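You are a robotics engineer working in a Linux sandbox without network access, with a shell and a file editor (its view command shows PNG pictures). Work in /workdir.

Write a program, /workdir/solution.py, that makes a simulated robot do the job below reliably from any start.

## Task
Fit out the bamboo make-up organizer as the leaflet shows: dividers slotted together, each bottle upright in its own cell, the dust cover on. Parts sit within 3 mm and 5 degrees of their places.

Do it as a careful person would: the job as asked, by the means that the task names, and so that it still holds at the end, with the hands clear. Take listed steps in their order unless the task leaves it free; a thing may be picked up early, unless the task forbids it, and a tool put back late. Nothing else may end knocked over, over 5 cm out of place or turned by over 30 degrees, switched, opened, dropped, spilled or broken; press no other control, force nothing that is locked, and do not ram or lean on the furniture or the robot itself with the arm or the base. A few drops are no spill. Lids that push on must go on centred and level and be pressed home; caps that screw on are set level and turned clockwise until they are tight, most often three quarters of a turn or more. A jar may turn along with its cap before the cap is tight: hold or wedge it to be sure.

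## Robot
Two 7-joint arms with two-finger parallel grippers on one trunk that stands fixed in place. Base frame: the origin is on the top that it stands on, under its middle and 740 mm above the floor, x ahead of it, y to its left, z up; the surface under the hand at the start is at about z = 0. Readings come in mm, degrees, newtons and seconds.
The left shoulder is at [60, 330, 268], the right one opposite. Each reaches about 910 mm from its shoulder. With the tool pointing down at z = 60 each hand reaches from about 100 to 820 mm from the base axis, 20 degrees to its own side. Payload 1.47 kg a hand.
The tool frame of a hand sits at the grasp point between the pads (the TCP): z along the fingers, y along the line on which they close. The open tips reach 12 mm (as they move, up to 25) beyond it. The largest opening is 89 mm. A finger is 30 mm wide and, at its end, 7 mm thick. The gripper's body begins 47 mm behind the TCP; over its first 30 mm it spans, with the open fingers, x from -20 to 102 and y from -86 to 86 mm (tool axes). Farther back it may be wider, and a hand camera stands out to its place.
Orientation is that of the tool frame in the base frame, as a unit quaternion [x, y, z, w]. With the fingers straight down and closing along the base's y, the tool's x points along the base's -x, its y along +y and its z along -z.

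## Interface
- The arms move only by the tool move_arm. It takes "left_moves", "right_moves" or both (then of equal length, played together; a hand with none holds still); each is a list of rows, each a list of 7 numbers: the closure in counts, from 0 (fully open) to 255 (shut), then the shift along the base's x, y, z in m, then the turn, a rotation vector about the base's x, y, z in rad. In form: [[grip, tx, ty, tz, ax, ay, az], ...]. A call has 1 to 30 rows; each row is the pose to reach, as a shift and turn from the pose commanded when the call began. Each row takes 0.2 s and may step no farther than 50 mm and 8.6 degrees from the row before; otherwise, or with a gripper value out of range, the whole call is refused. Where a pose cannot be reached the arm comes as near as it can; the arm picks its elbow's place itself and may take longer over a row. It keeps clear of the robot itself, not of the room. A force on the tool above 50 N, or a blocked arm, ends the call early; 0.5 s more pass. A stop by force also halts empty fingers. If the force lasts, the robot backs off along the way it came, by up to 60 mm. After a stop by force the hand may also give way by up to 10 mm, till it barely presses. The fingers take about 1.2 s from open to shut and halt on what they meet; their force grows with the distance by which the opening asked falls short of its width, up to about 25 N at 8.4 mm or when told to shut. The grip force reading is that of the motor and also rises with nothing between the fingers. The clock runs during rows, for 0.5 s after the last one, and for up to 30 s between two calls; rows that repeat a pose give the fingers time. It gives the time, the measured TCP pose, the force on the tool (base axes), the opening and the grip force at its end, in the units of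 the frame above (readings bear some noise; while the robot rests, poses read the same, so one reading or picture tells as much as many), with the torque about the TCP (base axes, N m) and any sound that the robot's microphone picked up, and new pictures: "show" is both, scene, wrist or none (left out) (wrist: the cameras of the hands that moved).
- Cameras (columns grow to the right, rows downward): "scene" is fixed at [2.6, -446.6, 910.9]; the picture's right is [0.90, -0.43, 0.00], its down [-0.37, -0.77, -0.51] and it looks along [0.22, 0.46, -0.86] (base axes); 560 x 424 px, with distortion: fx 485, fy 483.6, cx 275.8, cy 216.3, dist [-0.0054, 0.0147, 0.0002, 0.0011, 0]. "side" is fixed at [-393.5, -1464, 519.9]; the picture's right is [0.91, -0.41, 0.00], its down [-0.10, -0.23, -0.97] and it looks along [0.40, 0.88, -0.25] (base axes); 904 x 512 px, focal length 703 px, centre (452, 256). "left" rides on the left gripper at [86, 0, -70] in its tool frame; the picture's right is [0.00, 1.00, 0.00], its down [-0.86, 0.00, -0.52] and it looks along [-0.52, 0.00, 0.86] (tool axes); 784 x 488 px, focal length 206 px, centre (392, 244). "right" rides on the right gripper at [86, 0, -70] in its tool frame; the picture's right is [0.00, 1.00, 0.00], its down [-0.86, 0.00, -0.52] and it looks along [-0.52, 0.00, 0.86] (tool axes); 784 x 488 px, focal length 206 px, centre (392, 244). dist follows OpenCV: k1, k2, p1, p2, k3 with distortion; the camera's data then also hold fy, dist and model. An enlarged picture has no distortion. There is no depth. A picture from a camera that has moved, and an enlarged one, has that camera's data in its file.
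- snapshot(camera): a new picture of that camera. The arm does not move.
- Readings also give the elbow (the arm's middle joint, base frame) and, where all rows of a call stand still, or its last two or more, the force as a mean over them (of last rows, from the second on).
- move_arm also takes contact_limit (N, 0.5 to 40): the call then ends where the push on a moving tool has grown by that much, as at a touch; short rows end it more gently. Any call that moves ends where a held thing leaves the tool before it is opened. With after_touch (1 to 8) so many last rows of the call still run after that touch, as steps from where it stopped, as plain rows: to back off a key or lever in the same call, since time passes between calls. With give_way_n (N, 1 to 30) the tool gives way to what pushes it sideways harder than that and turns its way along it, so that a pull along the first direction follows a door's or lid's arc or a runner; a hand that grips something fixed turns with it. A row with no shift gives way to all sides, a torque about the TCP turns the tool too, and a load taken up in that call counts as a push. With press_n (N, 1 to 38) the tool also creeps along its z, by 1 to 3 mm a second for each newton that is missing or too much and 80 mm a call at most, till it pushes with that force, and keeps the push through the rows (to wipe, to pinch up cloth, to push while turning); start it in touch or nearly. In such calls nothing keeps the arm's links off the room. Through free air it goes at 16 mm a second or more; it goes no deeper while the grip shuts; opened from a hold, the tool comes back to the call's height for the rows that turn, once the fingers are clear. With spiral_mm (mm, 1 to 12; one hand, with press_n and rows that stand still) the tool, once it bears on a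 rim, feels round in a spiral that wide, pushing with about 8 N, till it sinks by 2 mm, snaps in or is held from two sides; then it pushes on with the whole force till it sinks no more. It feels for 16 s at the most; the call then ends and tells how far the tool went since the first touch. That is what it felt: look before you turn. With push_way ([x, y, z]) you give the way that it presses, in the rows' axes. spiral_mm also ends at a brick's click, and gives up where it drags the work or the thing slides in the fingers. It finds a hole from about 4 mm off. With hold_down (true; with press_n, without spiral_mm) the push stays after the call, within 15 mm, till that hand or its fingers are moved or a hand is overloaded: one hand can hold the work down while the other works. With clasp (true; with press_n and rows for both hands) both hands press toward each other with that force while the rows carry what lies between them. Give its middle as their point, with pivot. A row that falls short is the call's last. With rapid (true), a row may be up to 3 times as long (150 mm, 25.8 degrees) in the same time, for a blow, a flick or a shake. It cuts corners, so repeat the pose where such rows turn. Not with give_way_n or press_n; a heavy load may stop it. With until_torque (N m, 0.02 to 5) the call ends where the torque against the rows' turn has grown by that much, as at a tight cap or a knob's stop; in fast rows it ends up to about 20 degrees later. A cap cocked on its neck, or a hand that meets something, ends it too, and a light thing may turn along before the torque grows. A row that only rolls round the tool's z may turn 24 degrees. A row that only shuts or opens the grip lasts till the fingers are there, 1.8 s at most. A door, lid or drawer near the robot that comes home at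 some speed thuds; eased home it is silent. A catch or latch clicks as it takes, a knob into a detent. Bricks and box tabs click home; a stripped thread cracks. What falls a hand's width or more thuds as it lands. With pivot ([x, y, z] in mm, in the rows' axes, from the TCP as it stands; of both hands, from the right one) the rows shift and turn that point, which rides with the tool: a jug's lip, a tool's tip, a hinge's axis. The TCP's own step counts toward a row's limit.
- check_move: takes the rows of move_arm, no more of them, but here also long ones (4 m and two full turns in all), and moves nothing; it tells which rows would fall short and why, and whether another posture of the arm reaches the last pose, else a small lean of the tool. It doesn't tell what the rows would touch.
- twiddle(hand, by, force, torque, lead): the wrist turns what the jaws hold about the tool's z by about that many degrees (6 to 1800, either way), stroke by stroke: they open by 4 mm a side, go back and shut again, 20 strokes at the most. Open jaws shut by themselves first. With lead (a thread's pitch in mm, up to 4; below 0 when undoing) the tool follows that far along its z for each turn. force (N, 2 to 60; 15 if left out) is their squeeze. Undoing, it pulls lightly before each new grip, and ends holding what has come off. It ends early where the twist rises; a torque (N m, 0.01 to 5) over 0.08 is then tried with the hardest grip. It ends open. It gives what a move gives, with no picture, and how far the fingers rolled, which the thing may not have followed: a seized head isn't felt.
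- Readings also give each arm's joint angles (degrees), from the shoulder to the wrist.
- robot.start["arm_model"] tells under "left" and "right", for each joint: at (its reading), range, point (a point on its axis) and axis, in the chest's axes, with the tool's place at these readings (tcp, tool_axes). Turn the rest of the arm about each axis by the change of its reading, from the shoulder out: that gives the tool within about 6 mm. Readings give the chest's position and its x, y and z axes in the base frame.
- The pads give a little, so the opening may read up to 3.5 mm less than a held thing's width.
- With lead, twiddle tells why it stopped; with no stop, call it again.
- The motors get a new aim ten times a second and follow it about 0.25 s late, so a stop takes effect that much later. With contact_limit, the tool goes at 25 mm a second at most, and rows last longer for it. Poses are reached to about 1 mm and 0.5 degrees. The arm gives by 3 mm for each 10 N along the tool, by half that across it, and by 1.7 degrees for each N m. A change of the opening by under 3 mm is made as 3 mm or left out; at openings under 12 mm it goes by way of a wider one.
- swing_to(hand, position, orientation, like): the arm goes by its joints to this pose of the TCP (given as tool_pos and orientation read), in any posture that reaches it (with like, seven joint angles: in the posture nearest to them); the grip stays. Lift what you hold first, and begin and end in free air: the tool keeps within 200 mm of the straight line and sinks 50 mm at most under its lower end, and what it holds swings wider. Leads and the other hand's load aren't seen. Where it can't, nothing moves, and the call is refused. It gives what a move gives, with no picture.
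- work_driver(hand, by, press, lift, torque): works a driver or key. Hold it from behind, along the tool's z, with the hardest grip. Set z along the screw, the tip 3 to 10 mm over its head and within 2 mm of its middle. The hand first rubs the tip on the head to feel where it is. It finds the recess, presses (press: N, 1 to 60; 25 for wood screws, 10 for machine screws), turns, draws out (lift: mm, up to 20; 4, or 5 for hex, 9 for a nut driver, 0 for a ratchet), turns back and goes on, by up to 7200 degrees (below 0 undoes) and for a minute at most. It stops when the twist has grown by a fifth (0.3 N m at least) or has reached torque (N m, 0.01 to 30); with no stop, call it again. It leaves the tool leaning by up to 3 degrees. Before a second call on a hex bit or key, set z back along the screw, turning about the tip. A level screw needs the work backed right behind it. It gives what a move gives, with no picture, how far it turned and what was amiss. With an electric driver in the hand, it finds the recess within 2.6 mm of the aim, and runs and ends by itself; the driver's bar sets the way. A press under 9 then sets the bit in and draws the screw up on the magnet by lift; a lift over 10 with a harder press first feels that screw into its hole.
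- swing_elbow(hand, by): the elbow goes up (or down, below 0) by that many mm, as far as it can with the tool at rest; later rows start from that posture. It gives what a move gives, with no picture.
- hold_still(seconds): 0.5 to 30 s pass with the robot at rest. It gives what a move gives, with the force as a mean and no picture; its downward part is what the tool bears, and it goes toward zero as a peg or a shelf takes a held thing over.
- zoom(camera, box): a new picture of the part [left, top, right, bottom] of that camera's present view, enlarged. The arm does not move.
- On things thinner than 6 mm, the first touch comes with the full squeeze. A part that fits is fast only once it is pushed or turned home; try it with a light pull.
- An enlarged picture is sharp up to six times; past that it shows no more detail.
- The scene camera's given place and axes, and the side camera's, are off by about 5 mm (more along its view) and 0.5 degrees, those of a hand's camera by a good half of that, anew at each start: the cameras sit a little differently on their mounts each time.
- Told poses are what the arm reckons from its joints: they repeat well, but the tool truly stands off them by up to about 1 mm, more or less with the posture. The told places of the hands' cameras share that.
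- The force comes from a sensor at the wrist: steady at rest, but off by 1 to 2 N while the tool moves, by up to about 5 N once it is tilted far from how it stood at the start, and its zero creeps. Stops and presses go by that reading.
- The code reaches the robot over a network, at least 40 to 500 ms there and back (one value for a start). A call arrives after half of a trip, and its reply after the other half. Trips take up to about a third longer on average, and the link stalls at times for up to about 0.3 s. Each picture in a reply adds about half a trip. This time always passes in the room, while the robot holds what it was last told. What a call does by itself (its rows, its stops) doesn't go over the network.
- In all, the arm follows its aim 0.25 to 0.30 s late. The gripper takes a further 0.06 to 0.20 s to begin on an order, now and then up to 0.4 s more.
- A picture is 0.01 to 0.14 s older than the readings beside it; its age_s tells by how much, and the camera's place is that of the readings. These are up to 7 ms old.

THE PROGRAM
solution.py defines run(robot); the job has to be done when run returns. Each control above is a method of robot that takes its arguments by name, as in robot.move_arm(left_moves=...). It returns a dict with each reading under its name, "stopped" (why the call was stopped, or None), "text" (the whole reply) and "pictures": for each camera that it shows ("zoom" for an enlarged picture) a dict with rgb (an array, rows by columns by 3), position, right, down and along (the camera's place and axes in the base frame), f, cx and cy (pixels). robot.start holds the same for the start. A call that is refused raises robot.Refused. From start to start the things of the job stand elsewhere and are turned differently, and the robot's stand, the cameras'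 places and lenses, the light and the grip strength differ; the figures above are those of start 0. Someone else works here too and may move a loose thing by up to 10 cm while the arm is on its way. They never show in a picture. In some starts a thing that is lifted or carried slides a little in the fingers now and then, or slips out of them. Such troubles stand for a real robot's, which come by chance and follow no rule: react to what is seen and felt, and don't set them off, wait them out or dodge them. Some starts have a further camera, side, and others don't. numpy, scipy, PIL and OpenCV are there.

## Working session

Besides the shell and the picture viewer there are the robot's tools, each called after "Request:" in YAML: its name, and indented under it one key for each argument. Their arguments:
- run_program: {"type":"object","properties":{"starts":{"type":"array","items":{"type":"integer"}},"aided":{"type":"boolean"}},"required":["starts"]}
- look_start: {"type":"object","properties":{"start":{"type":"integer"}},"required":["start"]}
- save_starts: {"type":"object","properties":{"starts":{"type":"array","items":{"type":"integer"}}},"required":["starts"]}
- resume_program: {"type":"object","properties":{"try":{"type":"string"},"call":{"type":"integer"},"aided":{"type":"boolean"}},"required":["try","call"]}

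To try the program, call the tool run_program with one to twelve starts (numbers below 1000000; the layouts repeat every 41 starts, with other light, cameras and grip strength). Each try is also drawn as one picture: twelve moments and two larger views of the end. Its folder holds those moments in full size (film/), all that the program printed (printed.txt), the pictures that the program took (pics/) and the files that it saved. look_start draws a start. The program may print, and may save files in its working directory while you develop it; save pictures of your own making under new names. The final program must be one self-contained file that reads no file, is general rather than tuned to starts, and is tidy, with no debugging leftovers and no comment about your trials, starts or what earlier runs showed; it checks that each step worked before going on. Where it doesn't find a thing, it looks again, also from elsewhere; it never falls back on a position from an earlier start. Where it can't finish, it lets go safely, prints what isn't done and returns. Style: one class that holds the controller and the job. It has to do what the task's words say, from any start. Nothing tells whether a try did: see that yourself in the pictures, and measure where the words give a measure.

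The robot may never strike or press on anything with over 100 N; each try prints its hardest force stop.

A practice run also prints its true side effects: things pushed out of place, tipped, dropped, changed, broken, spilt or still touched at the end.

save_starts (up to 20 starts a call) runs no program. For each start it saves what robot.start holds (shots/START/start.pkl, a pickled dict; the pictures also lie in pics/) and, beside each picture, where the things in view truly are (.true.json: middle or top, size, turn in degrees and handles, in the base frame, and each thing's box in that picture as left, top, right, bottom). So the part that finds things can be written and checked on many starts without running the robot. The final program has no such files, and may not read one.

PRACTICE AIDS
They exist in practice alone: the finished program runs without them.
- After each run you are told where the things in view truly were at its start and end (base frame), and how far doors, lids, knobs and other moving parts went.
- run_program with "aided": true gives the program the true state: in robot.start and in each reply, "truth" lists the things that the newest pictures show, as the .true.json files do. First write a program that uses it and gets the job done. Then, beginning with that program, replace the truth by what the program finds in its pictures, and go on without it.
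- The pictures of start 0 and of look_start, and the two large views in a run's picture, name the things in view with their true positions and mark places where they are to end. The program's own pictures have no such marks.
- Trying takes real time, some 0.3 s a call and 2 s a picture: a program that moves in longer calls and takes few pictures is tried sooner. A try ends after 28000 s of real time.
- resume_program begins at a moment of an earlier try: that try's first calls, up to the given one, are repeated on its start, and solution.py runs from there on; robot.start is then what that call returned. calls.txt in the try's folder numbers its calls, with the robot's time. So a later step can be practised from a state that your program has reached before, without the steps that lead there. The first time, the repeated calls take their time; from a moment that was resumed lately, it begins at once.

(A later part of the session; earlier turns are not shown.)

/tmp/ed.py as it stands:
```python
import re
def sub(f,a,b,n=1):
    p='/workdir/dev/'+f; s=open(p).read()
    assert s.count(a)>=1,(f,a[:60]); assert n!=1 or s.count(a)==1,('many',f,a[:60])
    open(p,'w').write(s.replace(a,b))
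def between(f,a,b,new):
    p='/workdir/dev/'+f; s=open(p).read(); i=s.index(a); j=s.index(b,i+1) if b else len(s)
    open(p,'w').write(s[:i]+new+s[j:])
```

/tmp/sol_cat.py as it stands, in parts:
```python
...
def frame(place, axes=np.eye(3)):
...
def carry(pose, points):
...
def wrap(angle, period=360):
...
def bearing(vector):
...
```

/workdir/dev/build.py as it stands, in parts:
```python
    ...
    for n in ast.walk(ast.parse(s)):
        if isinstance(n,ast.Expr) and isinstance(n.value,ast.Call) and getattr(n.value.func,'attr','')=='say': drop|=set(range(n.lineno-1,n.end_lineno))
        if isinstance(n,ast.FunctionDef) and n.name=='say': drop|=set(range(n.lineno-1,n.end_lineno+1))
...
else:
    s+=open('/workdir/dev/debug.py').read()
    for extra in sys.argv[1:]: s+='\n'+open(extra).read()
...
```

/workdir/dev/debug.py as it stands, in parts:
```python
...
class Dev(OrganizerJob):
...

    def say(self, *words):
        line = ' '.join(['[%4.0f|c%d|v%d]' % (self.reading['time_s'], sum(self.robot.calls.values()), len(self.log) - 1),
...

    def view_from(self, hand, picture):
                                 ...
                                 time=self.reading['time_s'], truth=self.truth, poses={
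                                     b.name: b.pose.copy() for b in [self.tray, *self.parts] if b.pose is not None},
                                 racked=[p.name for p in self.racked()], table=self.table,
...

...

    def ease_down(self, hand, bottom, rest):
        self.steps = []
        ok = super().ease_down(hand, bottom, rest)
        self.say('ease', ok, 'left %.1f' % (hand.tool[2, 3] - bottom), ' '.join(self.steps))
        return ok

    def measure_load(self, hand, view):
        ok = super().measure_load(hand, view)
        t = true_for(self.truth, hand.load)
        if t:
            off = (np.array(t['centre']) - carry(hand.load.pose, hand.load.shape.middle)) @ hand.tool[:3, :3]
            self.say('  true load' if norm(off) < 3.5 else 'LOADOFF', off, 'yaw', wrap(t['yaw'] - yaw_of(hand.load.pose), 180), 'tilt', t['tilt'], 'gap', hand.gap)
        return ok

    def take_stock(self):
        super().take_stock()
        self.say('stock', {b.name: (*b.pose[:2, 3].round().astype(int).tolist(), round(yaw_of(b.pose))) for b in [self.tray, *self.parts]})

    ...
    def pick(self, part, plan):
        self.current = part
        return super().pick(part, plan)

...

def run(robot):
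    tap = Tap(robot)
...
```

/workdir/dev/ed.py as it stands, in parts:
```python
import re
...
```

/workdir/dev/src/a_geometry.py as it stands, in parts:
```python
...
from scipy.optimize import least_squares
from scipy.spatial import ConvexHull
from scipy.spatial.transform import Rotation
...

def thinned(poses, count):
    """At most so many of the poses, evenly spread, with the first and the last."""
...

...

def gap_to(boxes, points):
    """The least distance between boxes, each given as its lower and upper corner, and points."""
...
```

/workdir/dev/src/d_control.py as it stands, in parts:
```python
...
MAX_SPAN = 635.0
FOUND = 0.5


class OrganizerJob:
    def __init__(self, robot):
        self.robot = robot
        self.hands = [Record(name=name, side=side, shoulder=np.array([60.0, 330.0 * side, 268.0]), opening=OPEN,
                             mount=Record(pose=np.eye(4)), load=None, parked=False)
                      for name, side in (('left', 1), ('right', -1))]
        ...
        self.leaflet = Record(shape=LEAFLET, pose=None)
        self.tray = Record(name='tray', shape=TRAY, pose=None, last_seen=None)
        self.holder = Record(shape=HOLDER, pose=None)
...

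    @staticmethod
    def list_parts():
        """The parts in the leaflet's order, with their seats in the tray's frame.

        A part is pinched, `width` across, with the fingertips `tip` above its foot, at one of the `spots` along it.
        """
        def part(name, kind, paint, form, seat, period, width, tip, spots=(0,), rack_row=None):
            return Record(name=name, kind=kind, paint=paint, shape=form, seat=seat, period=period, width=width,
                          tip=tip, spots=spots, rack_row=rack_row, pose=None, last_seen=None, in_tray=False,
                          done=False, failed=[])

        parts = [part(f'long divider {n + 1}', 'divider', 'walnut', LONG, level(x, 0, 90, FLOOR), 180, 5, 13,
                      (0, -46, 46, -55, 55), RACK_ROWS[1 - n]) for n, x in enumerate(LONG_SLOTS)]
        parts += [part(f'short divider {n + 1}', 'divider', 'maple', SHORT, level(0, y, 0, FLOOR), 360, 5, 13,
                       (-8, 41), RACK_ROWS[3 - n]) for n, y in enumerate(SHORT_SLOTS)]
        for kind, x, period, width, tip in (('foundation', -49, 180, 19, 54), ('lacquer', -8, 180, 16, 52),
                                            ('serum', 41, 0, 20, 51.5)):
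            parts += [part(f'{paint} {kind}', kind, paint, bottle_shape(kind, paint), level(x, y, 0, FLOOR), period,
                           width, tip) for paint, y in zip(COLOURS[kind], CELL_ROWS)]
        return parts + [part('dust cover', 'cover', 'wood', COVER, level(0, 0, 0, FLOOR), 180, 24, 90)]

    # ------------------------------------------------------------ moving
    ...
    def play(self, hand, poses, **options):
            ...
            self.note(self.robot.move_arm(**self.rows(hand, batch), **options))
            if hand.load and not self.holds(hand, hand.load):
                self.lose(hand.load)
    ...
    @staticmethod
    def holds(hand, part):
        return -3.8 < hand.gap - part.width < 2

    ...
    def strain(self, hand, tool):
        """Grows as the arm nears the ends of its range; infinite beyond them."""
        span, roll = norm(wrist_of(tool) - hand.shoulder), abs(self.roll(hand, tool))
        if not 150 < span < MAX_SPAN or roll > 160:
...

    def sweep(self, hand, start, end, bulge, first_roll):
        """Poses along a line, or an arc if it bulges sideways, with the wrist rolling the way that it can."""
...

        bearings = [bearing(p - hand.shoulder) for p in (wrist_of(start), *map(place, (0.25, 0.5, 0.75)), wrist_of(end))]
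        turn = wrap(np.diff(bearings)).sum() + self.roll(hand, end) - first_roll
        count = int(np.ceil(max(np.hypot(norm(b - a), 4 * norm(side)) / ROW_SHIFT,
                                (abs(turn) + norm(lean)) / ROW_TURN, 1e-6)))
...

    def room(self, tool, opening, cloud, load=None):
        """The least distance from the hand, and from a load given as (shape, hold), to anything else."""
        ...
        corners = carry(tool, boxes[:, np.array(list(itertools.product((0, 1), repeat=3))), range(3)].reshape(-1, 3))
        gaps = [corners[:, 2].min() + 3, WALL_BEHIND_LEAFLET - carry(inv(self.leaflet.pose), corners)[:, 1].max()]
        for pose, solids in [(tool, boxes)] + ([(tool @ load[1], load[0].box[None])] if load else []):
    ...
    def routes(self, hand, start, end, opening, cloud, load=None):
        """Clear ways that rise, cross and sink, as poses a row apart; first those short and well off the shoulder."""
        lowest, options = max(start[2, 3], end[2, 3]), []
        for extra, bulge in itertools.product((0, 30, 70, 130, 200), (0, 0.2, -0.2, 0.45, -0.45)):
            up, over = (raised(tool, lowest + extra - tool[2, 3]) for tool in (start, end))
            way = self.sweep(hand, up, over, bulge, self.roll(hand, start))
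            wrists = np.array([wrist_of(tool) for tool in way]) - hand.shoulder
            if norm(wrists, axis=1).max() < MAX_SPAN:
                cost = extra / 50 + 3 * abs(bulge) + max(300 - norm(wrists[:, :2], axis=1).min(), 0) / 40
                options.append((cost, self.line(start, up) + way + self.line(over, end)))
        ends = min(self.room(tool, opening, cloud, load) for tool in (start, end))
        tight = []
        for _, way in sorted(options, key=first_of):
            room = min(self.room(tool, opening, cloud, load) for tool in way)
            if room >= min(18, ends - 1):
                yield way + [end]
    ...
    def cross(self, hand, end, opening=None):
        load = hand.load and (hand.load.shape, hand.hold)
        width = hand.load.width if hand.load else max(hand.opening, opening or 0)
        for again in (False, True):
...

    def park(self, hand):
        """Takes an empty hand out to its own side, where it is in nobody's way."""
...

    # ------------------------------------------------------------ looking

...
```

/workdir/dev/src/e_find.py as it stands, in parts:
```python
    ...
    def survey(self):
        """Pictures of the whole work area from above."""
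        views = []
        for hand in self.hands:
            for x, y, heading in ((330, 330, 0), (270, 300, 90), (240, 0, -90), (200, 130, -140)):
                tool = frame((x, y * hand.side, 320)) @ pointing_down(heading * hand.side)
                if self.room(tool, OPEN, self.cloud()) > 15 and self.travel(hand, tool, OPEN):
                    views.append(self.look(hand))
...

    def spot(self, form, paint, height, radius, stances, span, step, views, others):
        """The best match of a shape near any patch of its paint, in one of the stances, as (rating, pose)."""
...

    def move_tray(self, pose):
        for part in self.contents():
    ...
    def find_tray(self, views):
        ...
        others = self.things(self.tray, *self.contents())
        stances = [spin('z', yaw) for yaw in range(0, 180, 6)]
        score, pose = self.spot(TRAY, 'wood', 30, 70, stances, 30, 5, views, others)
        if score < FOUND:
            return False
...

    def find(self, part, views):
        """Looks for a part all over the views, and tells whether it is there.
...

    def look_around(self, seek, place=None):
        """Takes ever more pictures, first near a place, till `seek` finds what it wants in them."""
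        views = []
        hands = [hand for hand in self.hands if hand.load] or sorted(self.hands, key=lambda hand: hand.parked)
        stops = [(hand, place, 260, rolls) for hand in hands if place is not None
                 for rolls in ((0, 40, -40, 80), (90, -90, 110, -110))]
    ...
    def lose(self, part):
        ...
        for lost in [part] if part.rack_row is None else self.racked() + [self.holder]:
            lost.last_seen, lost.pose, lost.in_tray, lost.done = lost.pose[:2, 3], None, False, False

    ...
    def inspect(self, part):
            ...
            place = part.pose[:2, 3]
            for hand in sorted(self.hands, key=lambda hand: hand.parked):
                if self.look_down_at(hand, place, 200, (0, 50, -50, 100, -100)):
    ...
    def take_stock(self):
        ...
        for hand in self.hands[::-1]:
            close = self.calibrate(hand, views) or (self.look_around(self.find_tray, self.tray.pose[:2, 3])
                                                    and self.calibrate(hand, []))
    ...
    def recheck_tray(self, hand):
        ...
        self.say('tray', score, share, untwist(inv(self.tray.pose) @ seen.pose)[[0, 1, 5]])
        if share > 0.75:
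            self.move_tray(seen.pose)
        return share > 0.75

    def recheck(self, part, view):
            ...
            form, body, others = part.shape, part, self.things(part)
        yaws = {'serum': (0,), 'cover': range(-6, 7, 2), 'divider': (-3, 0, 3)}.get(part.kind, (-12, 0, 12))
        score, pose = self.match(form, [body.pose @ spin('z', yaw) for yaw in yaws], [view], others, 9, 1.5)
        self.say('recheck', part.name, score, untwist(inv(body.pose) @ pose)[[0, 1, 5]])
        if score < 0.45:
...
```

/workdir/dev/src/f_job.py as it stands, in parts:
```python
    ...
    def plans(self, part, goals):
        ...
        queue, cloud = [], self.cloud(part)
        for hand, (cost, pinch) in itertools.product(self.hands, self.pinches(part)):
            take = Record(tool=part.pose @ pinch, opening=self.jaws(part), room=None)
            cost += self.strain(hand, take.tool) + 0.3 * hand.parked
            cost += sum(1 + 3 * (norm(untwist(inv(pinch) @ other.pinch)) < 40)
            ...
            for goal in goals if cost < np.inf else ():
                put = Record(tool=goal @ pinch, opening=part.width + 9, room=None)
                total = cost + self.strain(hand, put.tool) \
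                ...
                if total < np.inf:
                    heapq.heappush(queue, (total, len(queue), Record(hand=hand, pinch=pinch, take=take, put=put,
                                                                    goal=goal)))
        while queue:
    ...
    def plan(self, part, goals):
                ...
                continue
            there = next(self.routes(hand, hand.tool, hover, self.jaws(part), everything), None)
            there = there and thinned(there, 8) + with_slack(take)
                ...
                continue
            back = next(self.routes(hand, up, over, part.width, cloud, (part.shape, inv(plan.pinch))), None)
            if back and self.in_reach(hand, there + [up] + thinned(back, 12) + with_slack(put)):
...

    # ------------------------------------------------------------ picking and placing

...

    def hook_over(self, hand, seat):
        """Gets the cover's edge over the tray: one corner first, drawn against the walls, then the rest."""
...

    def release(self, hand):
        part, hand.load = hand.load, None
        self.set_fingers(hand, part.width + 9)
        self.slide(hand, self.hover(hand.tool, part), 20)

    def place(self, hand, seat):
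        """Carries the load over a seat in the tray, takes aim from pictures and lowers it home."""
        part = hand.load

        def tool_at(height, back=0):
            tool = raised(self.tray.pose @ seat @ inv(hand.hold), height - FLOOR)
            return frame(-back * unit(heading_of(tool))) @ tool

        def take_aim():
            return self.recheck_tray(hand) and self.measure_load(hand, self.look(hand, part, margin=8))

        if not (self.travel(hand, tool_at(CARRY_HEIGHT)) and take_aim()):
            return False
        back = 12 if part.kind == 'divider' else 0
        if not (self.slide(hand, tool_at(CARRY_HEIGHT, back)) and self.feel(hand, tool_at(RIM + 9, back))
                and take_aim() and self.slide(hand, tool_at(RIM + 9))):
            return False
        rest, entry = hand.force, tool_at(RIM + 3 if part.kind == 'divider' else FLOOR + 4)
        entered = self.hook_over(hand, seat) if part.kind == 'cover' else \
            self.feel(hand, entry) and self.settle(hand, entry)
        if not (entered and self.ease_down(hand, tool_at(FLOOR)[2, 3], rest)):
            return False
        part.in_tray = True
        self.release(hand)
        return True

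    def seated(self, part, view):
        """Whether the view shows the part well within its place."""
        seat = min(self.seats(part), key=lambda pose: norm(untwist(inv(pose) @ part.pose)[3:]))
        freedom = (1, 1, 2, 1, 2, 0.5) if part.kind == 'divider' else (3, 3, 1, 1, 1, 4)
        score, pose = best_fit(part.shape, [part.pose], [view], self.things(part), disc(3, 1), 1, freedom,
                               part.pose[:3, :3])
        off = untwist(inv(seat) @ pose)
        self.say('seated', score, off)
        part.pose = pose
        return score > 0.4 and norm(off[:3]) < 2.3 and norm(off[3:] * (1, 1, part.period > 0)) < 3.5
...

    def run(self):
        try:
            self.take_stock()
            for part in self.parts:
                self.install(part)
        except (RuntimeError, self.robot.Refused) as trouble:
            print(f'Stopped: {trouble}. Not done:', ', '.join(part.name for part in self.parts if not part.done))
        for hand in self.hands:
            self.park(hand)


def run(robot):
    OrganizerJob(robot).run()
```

```bash
cd /workdir/dev && cp -r src src_020 && cat > e1.py <<'EOF'
from ed import *
D='src/d_control.py'
sub(D,"""FOUND = 0.5
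""","""FOUND = 0.5
# Where a hand may wait: bearing and distance from its shoulder, and height.
PARKING = ((80, 430, 260), (100, 430, 260), (120, 430, 260), (60, 430, 260), (30, 400, 330), (0, 330, 480),
           (-20, 300, 520))
""")
sub(D,"mount=Record(pose=np.eye(4)), load=None, parked=False)","mount=Record(pose=np.eye(4)), load=None, parked=False)")
sub(D,"self.tray = Record(name='tray', shape=TRAY, pose=None, last_seen=None)","self.tray = Record(shape=TRAY, pose=None)")
sub(D,"if hand.load and not self.holds(hand, hand.load):","if hand.load and not self.holds(hand):")
sub(D,"""    def holds(hand, part):
        return -3.8 < hand.gap - part.width < 2""","""    def holds(hand):
        return -3.8 < hand.gap - hand.width < 2""")
between(D,"        span, roll = norm(wrist_of(tool)","    def sweep",'''        wrist, roll = wrist_of(tool), abs(self.roll(hand, tool))
        span, to_other = norm(wrist - hand.shoulder), norm(wrist[:2] - hand.shoulder[:2] * (1, -1))
        if not 150 < span < MAX_SPAN or roll > 160:
            return np.inf
        return (roll / 110) ** 4 + sum(max(excess, 0) ** 2 for excess in (
            (span - 480) / 80, (260 - span) / 50, (300 - to_other) / 70))

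''')
sub(D,"""        bearings = [bearing(p - hand.shoulder) for p in (wrist_of(start), *map(place, (0.25, 0.5, 0.75)), wrist_of(end))]
        turn = wrap(np.diff(bearings)).sum() + self.roll(hand, end) - first_roll
""","""        stations = wrist_of(start), *map(place, (0.25, 0.5, 0.75)), wrist_of(end)
        turn = wrap(np.diff([bearing(p - hand.shoulder) for p in stations])).sum() + self.roll(hand, end) - first_roll
""")
sub(D,"""    def room(self, tool, opening, cloud, load=None):""","""    def wall_gap(self, points):
        return WALL_BEHIND_LEAFLET - carry(inv(self.leaflet.pose), points)[:, 1].max()

    def room(self, tool, opening, cloud, load=None):""")
sub(D,"WALL_BEHIND_LEAFLET - carry(inv(self.leaflet.pose), corners)[:, 1].max()]","self.wall_gap(corners)]")
between(D,"        lowest, options = max(start[2, 3]","        ends = min(self.room(",'''        lowest, options = max(start[2, 3], end[2, 3]), []
        off_wall = min(130, self.wall_gap([wrist_of(start), wrist_of(end)]) - 5)
        for extra, bulge in itertools.product((0, 30, 70, 130, 200), (0, 0.2, -0.2, 0.45, -0.45)):
            up, over = (raised(tool, lowest + extra - tool[2, 3]) for tool in (start, end))
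            way = self.sweep(hand, up, over, bulge, self.roll(hand, start))
            wrists = np.array([wrist_of(tool) for tool in way])
            arms = wrists - hand.shoulder
            if norm(arms, axis=1).max() < MAX_SPAN and abs(bearing(arms.T)).max() < 145 \\
                    and self.wall_gap(wrists) > off_wall:
                cost = extra / 50 + 3 * abs(bulge) + max(300 - norm(arms[:, :2], axis=1).min(), 0) / 40
                options.append((cost, self.line(start, up) + way + self.line(over, end)))
''')
sub(D,"width = hand.load.width if hand.load else","width = hand.width if hand.load else")
between(D,"    def park(self, hand):","    # ------------------------------------------------------------ looking",'''    def swing(self, hand, end):
        """Lets the arm find its own way, high above the table, out of a posture from which no route leads on."""
        if hand.tool[2, 3] < 195 and not self.slide(hand, raised(hand.tool, 200 - hand.tool[2, 3])):
            return False
        try:
            self.note(self.robot.swing_to(hand=hand.name, position=end[:3, 3].tolist(),
                                          orientation=Rotation.from_matrix(end[:3, :3]).as_quat().tolist()))
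        except self.robot.Refused:
            return False
        self.say('SWING', hand.name, self.reading['stopped'])
        return not self.reading['stopped']

    def park(self, hand):
        """Takes an empty hand out to its own side, or else high up, where it is in nobody's way."""
        if not (hand.parked or hand.load):
            spots = [frame(hand.shoulder * (1, 1, 0) + distance * unit(hand.side * angle) + (0, 0, height))
                     @ pointing_down(hand.side * angle) for angle, distance, height in PARKING]
            spots = [spot for spot in spots if self.is_free(spot)]
            if any(self.cross(hand, spot) for spot in spots) or any(self.swing(hand, spot) for spot in spots[-3:]):
                self.raise_elbow(hand)
                hand.parked = True
        return hand.parked

    def is_free(self, tool):
        """Whether the open hand has room to spare in this pose."""
        return self.room(tool, OPEN, self.cloud()) > 15 and self.wall_gap([wrist_of(tool)]) > 130

    def hands_for(self, place):
        """The hand with a load, or else both, the one that has it easier first."""
        return [hand for hand in self.hands if hand.load] or sorted(
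            self.hands, key=lambda hand: norm(place[:2] - hand.shoulder[:2]) + 150 * hand.parked)

''')
sub(D,"""            if self.strain(hand, tool) < np.inf and self.room(tool, OPEN, self.cloud()) > 15 \\
                    and self.travel(hand, tool, OPEN):""","""            if self.strain(hand, tool) < np.inf and self.is_free(tool) and self.travel(hand, tool, OPEN):""")

E='src/e_find.py'
sub(E,"if self.room(tool, OPEN, self.cloud()) > 15 and self.travel(hand, tool, OPEN):","if self.is_free(tool) and self.travel(hand, tool, OPEN):")
sub(E,"""        hands = [hand for hand in self.hands if hand.load] or sorted(self.hands, key=lambda hand: hand.parked)
""","""        hands = self.hands_for(np.zeros(2) if place is None else place)
""")
sub(E,"for hand in sorted(self.hands, key=lambda hand: hand.parked):","for hand in self.hands_for(place):")
sub('debug.py',"b.name: b.pose.copy() for b in [self.tray, *self.parts]","getattr(b, 'name', 'tray'): b.pose.copy() for b in [self.tray, *self.parts]")
sub('debug.py',"{b.name: (*b.pose","{getattr(b, 'name', 'tray'): (*b.pose")
EOF
python3 e1.py; python3 - <<'EOF'
import sys; sys.path.insert(0,'/workdir/dev')
from load import *
for t in TRUTH[0]: print({k:v for k,v in t.items() if k not in('box',)})
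EOF
```

```text
{'name': 'bamboo organizer', 'centre': [439.0, 53.0, 19.0], 'size': [158.0, 182.0, 38.0], 'yaw': 101.0, 'tilt': 0, 'foot_top_z': [0.0, 38.0]}
{'name': 'long brown divider', 'centre': [134.0, 176.0, 23.0], 'size': [153.0, 5.0, 30.0], 'yaw': -81.0, 'tilt': 0, 'foot_top_z': [8.0, 38.0]}
{'name': 'short cream divider', 'centre': [213.0, 189.0, 23.0], 'size': [129.0, 5.0, 30.0], 'yaw': -81.0, 'tilt': 0, 'foot_top_z': [8.0, 38.0]}
{'name': 'long brown divider', 'centre': [174.0, 182.0, 23.0], 'size': [153.0, 5.0, 30.0], 'yaw': -81.0, 'tilt': 0, 'foot_top_z': [8.0, 38.0]}
{'name': 'short cream divider', 'centre': [253.0, 195.0, 23.0], 'size': [129.0, 5.0, 30.0], 'yaw': -81.0, 'tilt': 0, 'foot_top_z': [8.0, 38.0]}
{'name': 'brown foundation bottle', 'centre': [173.0, -283.0, 37.0], 'size': [24.0, 39.0, 74.0], 'yaw': 122.0, 'tilt': 0, 'foot_top_z': [0.0, 74.0]}
{'name': 'beige foundation bottle', 'centre': [439.0, -215.0, 37.0], 'size': [24.0, 39.0, 74.0], 'yaw': 117.0, 'tilt': 0, 'foot_top_z': [0.0, 74.0]}
{'name': 'cream foundation bottle', 'centre': [377.0, -198.0, 37.0], 'size': [24.0, 39.0, 74.0], 'yaw': -18.0, 'tilt': 0, 'foot_top_z': [0.0, 74.0]}
{'name': 'purple nail lacquer bottle', 'centre': [193.0, -25.0, 35.0], 'size': [31.0, 39.0, 70.0], 'yaw': -23.0, 'tilt': 0, 'foot_top_z': [0.0, 70.0]}
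{'name': 'red nail lacquer bottle', 'centre': [358.0, -398.0, 35.0], 'size': [31.0, 39.0, 70.0], 'yaw': -121.0, 'tilt': 0, 'foot_top_z': [0.0, 70.0]}
{'name': 'pink nail lacquer bottle', 'centre': [531.0, -105.0, 35.0], 'size': [31.0, 39.0, 70.0], 'yaw': 45.0, 'tilt': 0, 'foot_top_z': [0.0, 70.0]}
{'name': 'green serum bottle', 'centre': [275.0, 43.0, 39.0], 'size': [39.0, 39.0, 77.0], 'yaw': -53.0, 'tilt': 0, 'foot_top_z': [0.0, 77.0]}
{'name': 'orange serum bottle', 'centre': [342.0, -87.0, 39.0], 'size': [39.0, 39.0, 77.0], 'yaw': 173.0, 'tilt': 0, 'foot_top_z': [0.0, 77.0]}
{'name': 'blue serum bottle', 'centre': [285.0, -257.0, 39.0], 'size': [39.0, 39.0, 77.0], 'yaw': -107.0, 'tilt': 0, 'foot_top_z': [0.0, 77.0]}
{'name': 'clear dust cover', 'centre': [527.0, 297.0, 55.0], 'size': [150.0, 174.0, 109.0], 'yaw': 59.0, 'tilt': 0, 'foot_top_z': [0.0, 109.0]}
{'name': 'divider holder', 'centre': [193.0, 186.0, 9.0], 'size': [80.0, 150.0, 18.0], 'yaw': -81.0, 'tilt': 0, 'foot_top_z': [0.0, 18.0]}
```

```bash
cd /workdir && python3 - <<'EOF'
import re,glob,numpy as np
T=[];Sx=[]
for f in glob.glob('runs/020_*/log.txt'):
    cur=''
    for l in open(f):
        m=re.search(r'\] plan (\S+ \S+)',l)
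        if m: cur=m.group(1)
        m=re.search(r'\] tray (\S+) (\S+)',l)
        if m: T.append((cur,float(m.group(1)),float(m.group(2))))
        m=re.search(r'\] seated (\S+) \[(.*)\]',l)
        if m: Sx.append((cur,float(m.group(1)),np.array(m.group(2).split(),float)))
for k in('divider','foundation','lacquer','serum','cover'):
    a=np.array([t[1:] for t in T if k in t[0]]); print(k,'tray score/share min',a.min(0),'p10',np.percentile(a,10,axis=0))
    s=[t for t in Sx if k in t[0]]; o=np.array([t[2] for t in s]); print('   seated score min',min(t[1] for t in s),'absmax',abs(o).max(0),'norm max',np.linalg.norm(o[:,:3],axis=1).max())
EOF
```

```text
divider tray score/share min [0.67 0.8 ] p10 [0.71 0.94]
   seated score min 0.68 absmax [2.58 0.74 2.4  0.77 1.75 0.27] norm max 3.5299433423215167
foundation tray score/share min [0.59 0.92] p10 [0.69 0.94]
   seated score min 0.57 absmax [1.56 1.17 0.91 0.96 0.98 1.53] norm max 2.0046446069066706
lacquer tray score/share min [0.63 0.84] p10 [0.69  0.896]
   seated score min 0.66 absmax [1.17 0.91 1.09 0.85 1.04 1.49] norm max 1.8049376720540795
serum tray score/share min [0.62 0.83] p10 [0.683 0.9  ]
   seated score min 0.63 absmax [1.28 0.67 0.41 0.36 0.12 1.2 ] norm max 1.3494072772888102
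cover tray score/share min [0.48 0.69] p10 [0.5  0.81]
   seated score min 0.48 absmax [1.15 1.45 0.66 0.37 0.51 0.6 ] norm max 1.6212032568435086
```

```bash
cd /workdir/dev && cat > e2.py <<'EOF'
from ed import *
A='src/a_geometry.py'; B='src/b_things.py'; D='src/d_control.py'; E='src/e_find.py'; F='src/f_job.py'
sub(A,"from scipy.spatial import ConvexHull","from scipy.spatial import ConvexHull, KDTree")
sub(A,'''def thinned(poses, count):''','''def stands(pose):
    return pose[2, 2] > 0.8


def thinned(poses, count):''')
sub(A,'''def gap_to(boxes, points):''','''def lies_over(body, place):
    """Whether a place lies over the footprint of a body that has been found."""
    return body.pose is not None and (abs(carry(inv(body.pose), (*place[:2], 0))) < body.shape.box[1])[:2].all()


def gap_to(boxes, points):''')
sub(D,"""rack_row=rack_row, pose=None, last_seen=None, in_tray=False,
                          done=False, failed=[])""","""rack_row=rack_row, pose=None, last_seen=None, done=False, failed=[])""")

between(E,"    def spot(self, form","    def move_tray",'''    def spot(self, form, guesses, views, others, span, step):
        """The best match of a shape among groups of guessed poses, as (rating, pose), where nothing else is."""
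        taken = np.array([carry(other.pose, other.shape.middle) for other in others])
        found = [self.match(form, group, views, others, span, step) for group in guesses]
        found = [(score, pose) for score, pose in found if norm(taken - carry(pose, form.middle), axis=1).min() > 20]
        self.say('spot', np.array([f[0] for f in found]))
        return max(found, key=first_of, default=(0, np.eye(4)))

    def at_patches(self, paint, height, radius, stances, views, others):
        """For each of the likeliest patches of a paint, the poses of a thing there in all of the stances."""
        return [[level(*place) @ stance for stance in stances]
                for place in colour_spots(paint, height, radius, views, others, self.table, 5 if radius < 30 else 2)]

    def contents(self):
        return [part for part in self.parts if part.pose is not None and lies_over(self.tray, part.pose[:3, 3])
                and not any(hand.load is part for hand in self.hands)]

''')
sub(E,"""        stances = [spin('z', yaw) for yaw in range(0, 180, 6)]
        score, pose = self.spot(TRAY, 'wood', 30, 70, stances, 30, 5, views, others)
""","""        guesses = self.at_patches('wood', 30, 70, [spin('z', yaw) for yaw in range(0, 180, 6)], views, others)
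        score, pose = self.spot(TRAY, guesses, views, others, 30, 5)
""")
between(E,"    def find(self, part, views):","    def look_around",'''    def landed(self, pose):
        """The pose, given as on the table, raised to the floor of the tray or the holder if it lies over one."""
        place = pose[:3, 3]
        if lies_over(self.tray, place):
            return raised(pose, FLOOR if stands(pose) else RIM)
        return raised(pose, (FLOOR if stands(pose) else RIM) * lies_over(self.holder, place))

    def spot_fallen(self, part, views, others):
        """The best match of a part that has moved or fallen, where it was lost or elsewhere, standing or lying."""
        thin = part.kind == 'divider'
        stances = [np.eye(4)]
        for side in {'divider': (90,), 'serum': (0,)}.get(part.kind, (0, 90)):
            toppled = frame((-15 if thin else -22, 0, 0)) @ spin('y', 90) @ spin('z', side)
            stances.append(raised(toppled, -carry(toppled, part.shape.corners)[:, 2].min()))
        guesses = [[level(*part.last_seen[:2, 3], yaw_of(part.last_seen))]]
        for stance in stances:
            turns = [spin('z', yaw) @ stance for yaw in range(0, 360, 6 if thin else 15)]
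            guesses += self.at_patches(part.paint, 20 if stands(stance) else 10, 35 if thin else 18, turns, views,
                                       others)[:3]
        guesses = [[self.landed(pose) for pose in group] for group in guesses]
        return self.spot(part.shape, guesses, views, others, *((32, 4) if thin else (15, 3)))

    def find(self, part, views):
        """Looks for a part all over the views, and tells whether it is there.

        At first any foundation that is not yet accounted for will do, as their shades lie close together.
        """
        others = self.things(part)
        if part.rack_row is not None:
            middle = np.mean([p.rack_row for p in self.racked() if p.paint == part.paint])
            stances = [spin('z', yaw) @ frame((0, -middle, 0)) for yaw in range(0, 360, 6)]
            guesses = self.at_patches(part.paint, 30, 45, stances, views, others)
            score, pose = self.spot(rack_shape(self.racked()), guesses, views, others, 35, 5)
        elif part.kind == 'cover':
            guesses = self.at_patches('wood', 104, 12, [np.eye(4)], views, others)
            score, pose = self.spot(KNOB, [[self.landed(pose)] for pose, in guesses], views, others, 12, 2)
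            _, pose = self.match(COVER, [pose @ spin('z', yaw) for yaw in range(0, 180, 2)], views, others, 2, 2)
        elif part.last_seen is not None:
            score, pose = self.spot_fallen(part, views, others)
        else:
            stances = [spin('z', yaw) for yaw in range(0, part.period or 1, 20)]
            alike = self.of_kind(part.kind) if part.kind == 'foundation' else [part]
            score, pose = max((self.spot(like.shape, self.at_patches(like.paint, 25, 18, stances, views, others),
                                         views, others, 12, 3) for like in alike), key=first_of)
        self.say('find', part.name, score, untwist(pose))
        if score >= FOUND:
            self.put_at(part, pose)
        return score >= FOUND

''')
sub(E,"""    def look_around(self, seek, place=None):
        \"\"\"Takes ever more pictures, first near a place, till""","""    def look_around(self, seek, last_seen=None):
        \"\"\"Takes ever more pictures, first near the pose last seen, till""")
sub(E,"""        views = []
        hands = self.hands_for(np.zeros(2) if place is None else place)
        stops = [(hand, place, 260, rolls) for hand in hands if place is not None
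""","""        views, place = [], np.zeros(2) if last_seen is None else last_seen[:2, 3]
        hands = self.hands_for(place)
        stops = [(hand, place, 260, rolls) for hand in hands if last_seen is not None
""")
sub(E,"lost.last_seen, lost.pose, lost.in_tray, lost.done = lost.pose[:2, 3], None, False, False","lost.last_seen, lost.pose, lost.done = lost.pose, None, False")
sub(E,"self.look_around(self.find_tray, self.tray.pose[:2, 3])","self.look_around(self.find_tray, self.tray.pose)")
sub(E,"""        if share > 0.75:
            self.move_tray(seen.pose)
        return share > 0.75""","""        if share > 0.65:
            self.move_tray(seen.pose)
        return share > 0.65""")
sub(E,"""        score, pose = self.match(form, [body.pose @ spin('z', yaw) for yaw in yaws], [view], others, 9, 1.5)
""","""        guesses = [frame(body.pose[:3, 3], (spin('z', yaw) @ body.pose)[:3, :3]) for yaw in yaws]
        score, pose = self.match(form, guesses, [view], others, 9, 1.5)
""")
sub(E,"yaws = {'serum': (0,), 'cover'","yaws = {'cover'")

between(F,"    @staticmethod\n    def pinches(part):","    @staticmethod\n    def hover",'''    @staticmethod
    def pinches(part):
        """The ways to pinch a part, as (cost, tool pose in the part's frame, width between the fingers).

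        A bottle that lies is taken by its body, at a slant that also lets the hand stand it up.
        """
        if stands(part.pose):
            headings = (0, 180) if part.kind == 'divider' else range(0, 360, 15)
            for spot, heading, tilt in itertools.product(part.spots, headings, (0, -12, 12, -22, 22, -32)):
                tips = frame((spot, 0, part.tip + 15 * abs(np.sin(np.radians(tilt)))))
                yield (abs(tilt) / 5 + abs(spot) / 10,
                       tips @ pointing_down(heading, tilt) @ frame((0, 0, -tip_reach(part.width))), part.width)
        elif part.kind != 'divider':
            ground = carry(part.pose, part.shape.corners)[:, 2].min()
            for tilt in (-30, -25, -35, 60, 55, 65):
                tips = (*carry(part.pose, (0, 0, 14))[:2], ground + 3 + 15 * abs(np.sin(np.radians(tilt))))
                tool = frame(tips) @ pointing_down(bearing(part.pose[:3, 2]) + 180 * (tilt > 0), tilt)
                pinch = inv(part.pose) @ tool @ frame((0, 0, -tip_reach(0)))
                yield abs(tilt) / 30, pinch, 2 * part.shape.box[1, abs(pinch[:2, 1]).argmax()]

''')
sub(F,"""        for hand, (cost, pinch) in itertools.product(self.hands, self.pinches(part)):
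            take = Record(tool=part.pose @ pinch, opening=self.jaws(part), room=None)
""","""        for hand, (cost, pinch, width) in itertools.product(self.hands, self.pinches(part)):
            take = Record(tool=part.pose @ pinch, opening=width + (13 if part.kind == 'divider' else 16), room=None)
""")
sub(F,"opening=part.width + 9, room=None)","opening=width + 9, room=None)")
sub(F,"""Record(hand=hand, pinch=pinch, take=take, put=put,
                                                                    goal=goal)))""","""Record(hand=hand, pinch=pinch, width=width, take=take,
                                                                    put=put, goal=goal)))""")
sub(F,"hover, self.jaws(part), everything)","hover, plan.take.opening, everything)")
sub(F,"up, over, part.width, cloud,","up, over, plan.width, cloud,")
between(F,"    # ------------------------------------------------------------ picking and placing","    def measure_load",'''    def free_spots(self, part):
        """Poses for the part to stand in, on free stretches of the table near the tray."""
        places = block(range(180, 561, 20), range(-460, 461, 20), [0])
        size = norm(part.shape.box[1, :2])
        gaps = KDTree(self.cloud(part)[:, :2]).query(places[:, :2])[0] - size
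        merit = np.minimum(gaps, 80) - norm(places - self.tray.pose[:3, 3], axis=1) / 8
        merit[(gaps < 15) | ~within(self.table, places, size + 40)] = -np.inf
        spots = []
        while len(spots) < 5 and merit.max() > -np.inf:
            spots.append(places[merit.argmax()])
            merit[norm(places - spots[-1], axis=1) < 90] = -np.inf
        return [level(*spot[:2], yaw) for spot in spots for yaw in range(0, 360, 45)]

    # ------------------------------------------------------------ picking and placing

    def aim(self, hand, part, pinch):
        """Looks at a part at rest; gives how far it is, in mm or degrees, from where it was thought to be."""
        before = part.pose @ pinch
        seen = [self.holder, *self.racked()] if part.rack_row is not None else [part]
        if not self.recheck(part, self.look(hand, *seen)):
            return np.inf
        if not part.period and stands(part.pose):
            part.pose = frame(part.pose[:3, 3], (before @ inv(pinch))[:3, :3])
        change = untwist(inv(before) @ part.pose @ pinch)
        return max(norm(change[:3]), norm(change[3:]))

    def pick(self, part, plan):
        """Takes aim from above, looks once more between the fingers, then grips the part and lifts it."""
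        hand, jaws = plan.hand, plan.take.opening
        for _ in range(3):
            if not self.travel(hand, self.hover(part.pose @ plan.pinch, part), jaws):
                return
            if not 5 < self.aim(hand, part, plan.pinch) < np.inf:
                break
        if part.pose is None or self.room(part.pose @ plan.pinch, jaws, self.cloud(part)) < 1:
            return
        take = part.pose @ plan.pinch
        if self.slide(hand, self.hover(take, part)) and self.feel(hand, take) and self.settle(hand, take, 0.6) \\
                and self.aim(hand, part, plan.pinch) < 4:
            self.set_fingers(hand, 0)
            hand.width, hand.hold = plan.width, inv(plan.pinch)
            self.say('grip', hand.gap, np.array(hand.joints).round())
            if self.holds(hand):
                hand.load, part.pose, part.rack_row, part.done = part, hand.tool @ hand.hold, None, False
                part.origin = part.pose
                self.lift(hand)
                return
        self.say('not gripped', self.reading['stopped'])
        self.set_fingers(hand, jaws)
        self.slide(hand, self.hover(hand.tool, part))

    def lift(self, hand):
        return self.slide(hand, raised(hand.tool, CARRY_HEIGHT - hand.load.pose[2, 3]), 20)

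''')
between(F,"    def ease_down(self","    def hook_over",'''    def ease_down(self, hand, bottom, rest):
        """Lowers the load in short steps, giving way sideways, till it comes to rest or stays stuck."""
        snags = 0
        while hand.tool[2, 3] > bottom - 3 and snags < 5:
            push = hand.force - rest
            self.trace(hand, bottom, push)
            if push[2] > 2.5 and hand.tool[2, 3] < bottom + 1.5:
                return
            snags += push[2] > 2.5
            aside = 0.22 * push[:2] * (norm(push[:2]) > 0.7)
            step = frame((*aside.clip(-0.7, 0.7), 0.3 if push[2] > 2.5 else -1.4))
            if not self.play(hand, [step @ hand.tool] * 2):
                return

''')
between(F,"    def release(self, hand):","    def say(self",'''    def release(self, hand):
        part, hand.load = hand.load, None
        self.set_fingers(hand, hand.width + 9)
        self.slide(hand, self.hover(hand.tool, part), 20)

    def set_down(self, hand, goal):
        """Carries the load to where it can rest, and lets go of it there."""
        end = goal @ inv(hand.hold)
        if self.travel(hand, raised(end, CARRY_HEIGHT - goal[2, 3])):
            rest = hand.force
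            if self.feel(hand, raised(end, 14)) and self.settle(hand, raised(end, 14)):
                self.ease_down(hand, end[2, 3], rest)
            if hand.load:
                self.release(hand)

    def place(self, hand, seat):
        """Carries the load over a seat in the tray, takes aim from pictures, lowers it and lets go once it is in."""
        part = hand.load

        def tool_at(height, back=0):
            tool = raised(self.tray.pose @ seat @ inv(hand.hold), height - FLOOR)
            return frame(-back * unit(heading_of(tool))) @ tool

        def take_aim():
            return self.recheck_tray(hand) and self.measure_load(hand, self.look(hand, part, margin=8))

        if not (self.travel(hand, tool_at(CARRY_HEIGHT)) and take_aim()):
            return
        back = 12 if part.kind == 'divider' else 0
        if not (self.slide(hand, tool_at(CARRY_HEIGHT, back)) and self.feel(hand, tool_at(RIM + 9, back))
                and take_aim() and self.slide(hand, tool_at(RIM + 9))):
            return
        rest, entry = hand.force, tool_at(RIM + 3 if part.kind == 'divider' else FLOOR + 5)
        if self.hook_over(hand, seat) if part.kind == 'cover' else self.feel(hand, entry) and self.settle(hand, entry):
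            self.ease_down(hand, tool_at(FLOOR)[2, 3], rest)
        if hand.load and part.pose[2, 3] < FLOOR + (5 if part.kind == 'cover' else 12):
            self.release(hand)

    def transfer(self, part):
        """One try at bringing a part to its seat; one that lies or is hard to get at is first stood elsewhere."""
        direct = stands(part.pose) and self.plan(part, self.seats(part))
        plan = direct or self.plan(part, self.free_spots(part))
        if not plan:
            raise RuntimeError(f'no way was found to bring the {part.name} to its place')
        hand, seat = plan.hand, inv(self.tray.pose) @ plan.goal
        self.pick(part, plan)
        if not hand.load and part.pose is not None:
            self.say('NOT PICKED', part.name)
            part.failed.append(plan)
        for _ in range(2 if direct else 0):
            if hand.load:
                self.place(hand, seat)
            if hand.load:
                self.say('NOT PLACED', self.reading['stopped'], part.pose[2, 3])
                if self.lift(hand) and not self.recheck_tray(hand):
                    self.say('TRAY LOST')
                    self.look_around(self.find_tray, self.tray.pose)
        if hand.load and not direct:
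            self.set_down(hand, plan.goal)
        if hand.load:
            self.say('PUT BACK', part.name)
            part.failed.append(plan)
            self.set_down(hand, part.origin)
        if hand.load:
            raise RuntimeError(f'the {part.name} could not be carried on')

    # ------------------------------------------------------------ the job

    def seated(self, part, view):
        """Whether the view shows the part well within its place; its pose is noted as seen."""
        seat = min(self.seats(part), key=lambda pose: norm(untwist(inv(pose) @ part.pose)[3:]))
        freedom = (1, 0.7, 3, 1, 3, 0.5) if part.kind == 'divider' else (3, 3, 1, 1, 1, 4)
        score, pose = best_fit(part.shape, [part.pose, seat], [view], self.things(part), disc(3, 1), 1, freedom,
                               seat[:3, :3])
        off = untwist(inv(seat) @ pose)
        self.say('seated', score, off)
        if score > 0.42:
            part.pose = pose
        return score > 0.42 and norm(off[:3]) < 2.3 and norm(off[3:] * (1, 1, part.period > 0)) < 3.5

    def in_place(self, part):
        """Whether close views show the part in its place. A divider's height shows only from the side."""
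        seat = self.seats(part)[0]
        if not stands(part.pose) or norm(part.pose[:2, 3] - seat[:2, 3]) > 12:
            return False
        hand = min(self.hands, key=lambda hand: norm(hand.tool[:3, 3] - seat[:3, 3]))
        above = frame(hand.tool[:3, 3]) @ pointing_down(heading_of(hand.tool))
        for aside in (80, -80, 45, -45) if part.kind == 'divider' else (0, 60, -60):
            if not aside or self.travel(hand, frame(aside * (seat if part.kind == 'divider' else above)[:3, 1]) @ above):
                self.recheck_tray(hand)
                if self.seated(part, self.look(hand, part, margin=10)):
                    return True
        self.say('NOT SEATED', part.name)
        return False

    def install(self, part):
        """Brings a part to its place, with new tries till it is seen there."""
        for _ in range(8):
            if part.pose is None:
                self.inspect(part)
            self.locate()
            part.done = self.in_place(part)
            if part.done:
                return
            self.transfer(part)
        raise RuntimeError(f'the {part.name} would not go into its place')

    def review(self, parts):
        """Makes sure that parts are still in place, and puts right those that are not."""
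        for hand in self.hands_for(self.tray.pose[:3, 3]):
            if self.look_down_at(hand, self.tray.pose[:2, 3], 200, (0, 50, -50, 100, -100)):
                self.recheck_tray(hand)
                view = self.look(hand, self.tray)
                for part in [part for part in parts if not self.seated(part, view)]:
                    self.say('REVIEW', part.name)
                    self.install(part)
                return

    def withdraw(self, hand):
        """Sets down whatever the hand still holds on what lies beneath it, and parks the hand."""
        if hand.load:
            self.feel(hand, raised(hand.tool, -carry(hand.load.pose, hand.load.shape.corners)[:, 2].min() - 2), 3)
        if hand.load:
            self.release(hand)
        if self.leaflet.pose is not None:
            self.park(hand)

''')
between(F,"    def run(self):","def run(robot)",'''    def run(self):
        *fittings, cover = self.parts
        try:
            self.take_stock()
            for part in fittings:
                self.install(part)
            self.review([part for part in fittings if part.kind != 'divider'])
            self.install(cover)
        except (RuntimeError, self.robot.Refused) as trouble:
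            print(f'Stopped: {trouble}. Not done:', ', '.join(part.name for part in self.parts if not part.done))
        for hand in sorted(self.hands, key=lambda hand: not hand.load):
            self.withdraw(hand)


''')
sub('debug.py',"""        ok = super().ease_down(hand, bottom, rest)
        self.say('ease', ok, 'left %.1f' % (hand.tool[2, 3] - bottom), ' '.join(self.steps))
        return ok
""","""        super().ease_down(hand, bottom, rest)
        left = hand.tool[2, 3] - bottom
        self.say('ease' if abs(left) < 2.5 else 'EASE', 'left %.1f' % left, ' '.join(self.steps))
""")
sub('debug.py',"""            self.say('  true load' if""","""            drift = (np.array(t['centre']) - carry(hand.tool @ self.hold0, hand.load.shape.middle)) @ hand.tool[:3, :3]
            if norm(drift) > 2.6 or t['tilt'] > 2:
                self.say('SLIDE', hand.load.name, drift, 'tilt', t['tilt'], 'yaw', wrap(t['yaw'] - yaw_of(hand.tool @ self.hold0), 180))
            self.say('  true load' if""")
sub('debug.py',"""        self.current = part
""","""        self.current, self.hold0 = part, inv(plan.pinch)
""")
sub('build.py',"getattr(n.value.func,'attr','')=='say'","getattr(n.value.func,'attr','') in('say','trace')")
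EOF
python3 e2.py && cd .. && python3 dev/build.py && python3 -m pyflakes solution.py 2>/dev/null | head; grep -n "jaws(\|in_tray\|part.width" dev/src/*.py | cut -c1-150
```

```text
1669 lines
dev/src/f_job.py:14:                       tips @ pointing_down(heading, tilt) @ frame((0, 0, -tip_reach(part.width))), part.width)
```

```bash
cd /workdir/dev && cat > e3.py <<'EOF'
from ed import *
D='src/d_control.py'; F='src/f_job.py'
between(F,"        above = frame(hand.tool[:3, 3])","        self.say('NOT SEATED'",'''        above = raised(frame(hand.tool[:3, 3]) @ pointing_down(heading_of(hand.tool)), 15)
        sideways = (seat if part.kind == 'divider' else above)[:3, 1]
        for aside in (80, -80, 45, -45) if part.kind == 'divider' else (0, 60, -60):
            stop = frame(aside * sideways) @ above
            if not aside or self.room(stop, hand.opening, self.cloud()) > 12 and self.travel(hand, stop):
                self.recheck_tray(hand)
                if self.seated(part, self.look(hand, part, margin=10)):
                    return True
''')
sub(F,"""        if self.hook_over(hand, seat) if part.kind == 'cover' else self.feel(hand, entry) and self.settle(hand, entry):
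            self.ease_down""","""        entered = self.hook_over(hand, seat) if part.kind == 'cover' else \\
            self.feel(hand, entry) and self.settle(hand, entry)
        if entered:
            self.ease_down""")
sub(D,"if room >= min(18, ends - 1):","if room >= np.clip(ends - 1, 0.5, 18):")
EOF
python3 e3.py && cd .. && python3 dev/build.py
```

```text
1673 lines
```

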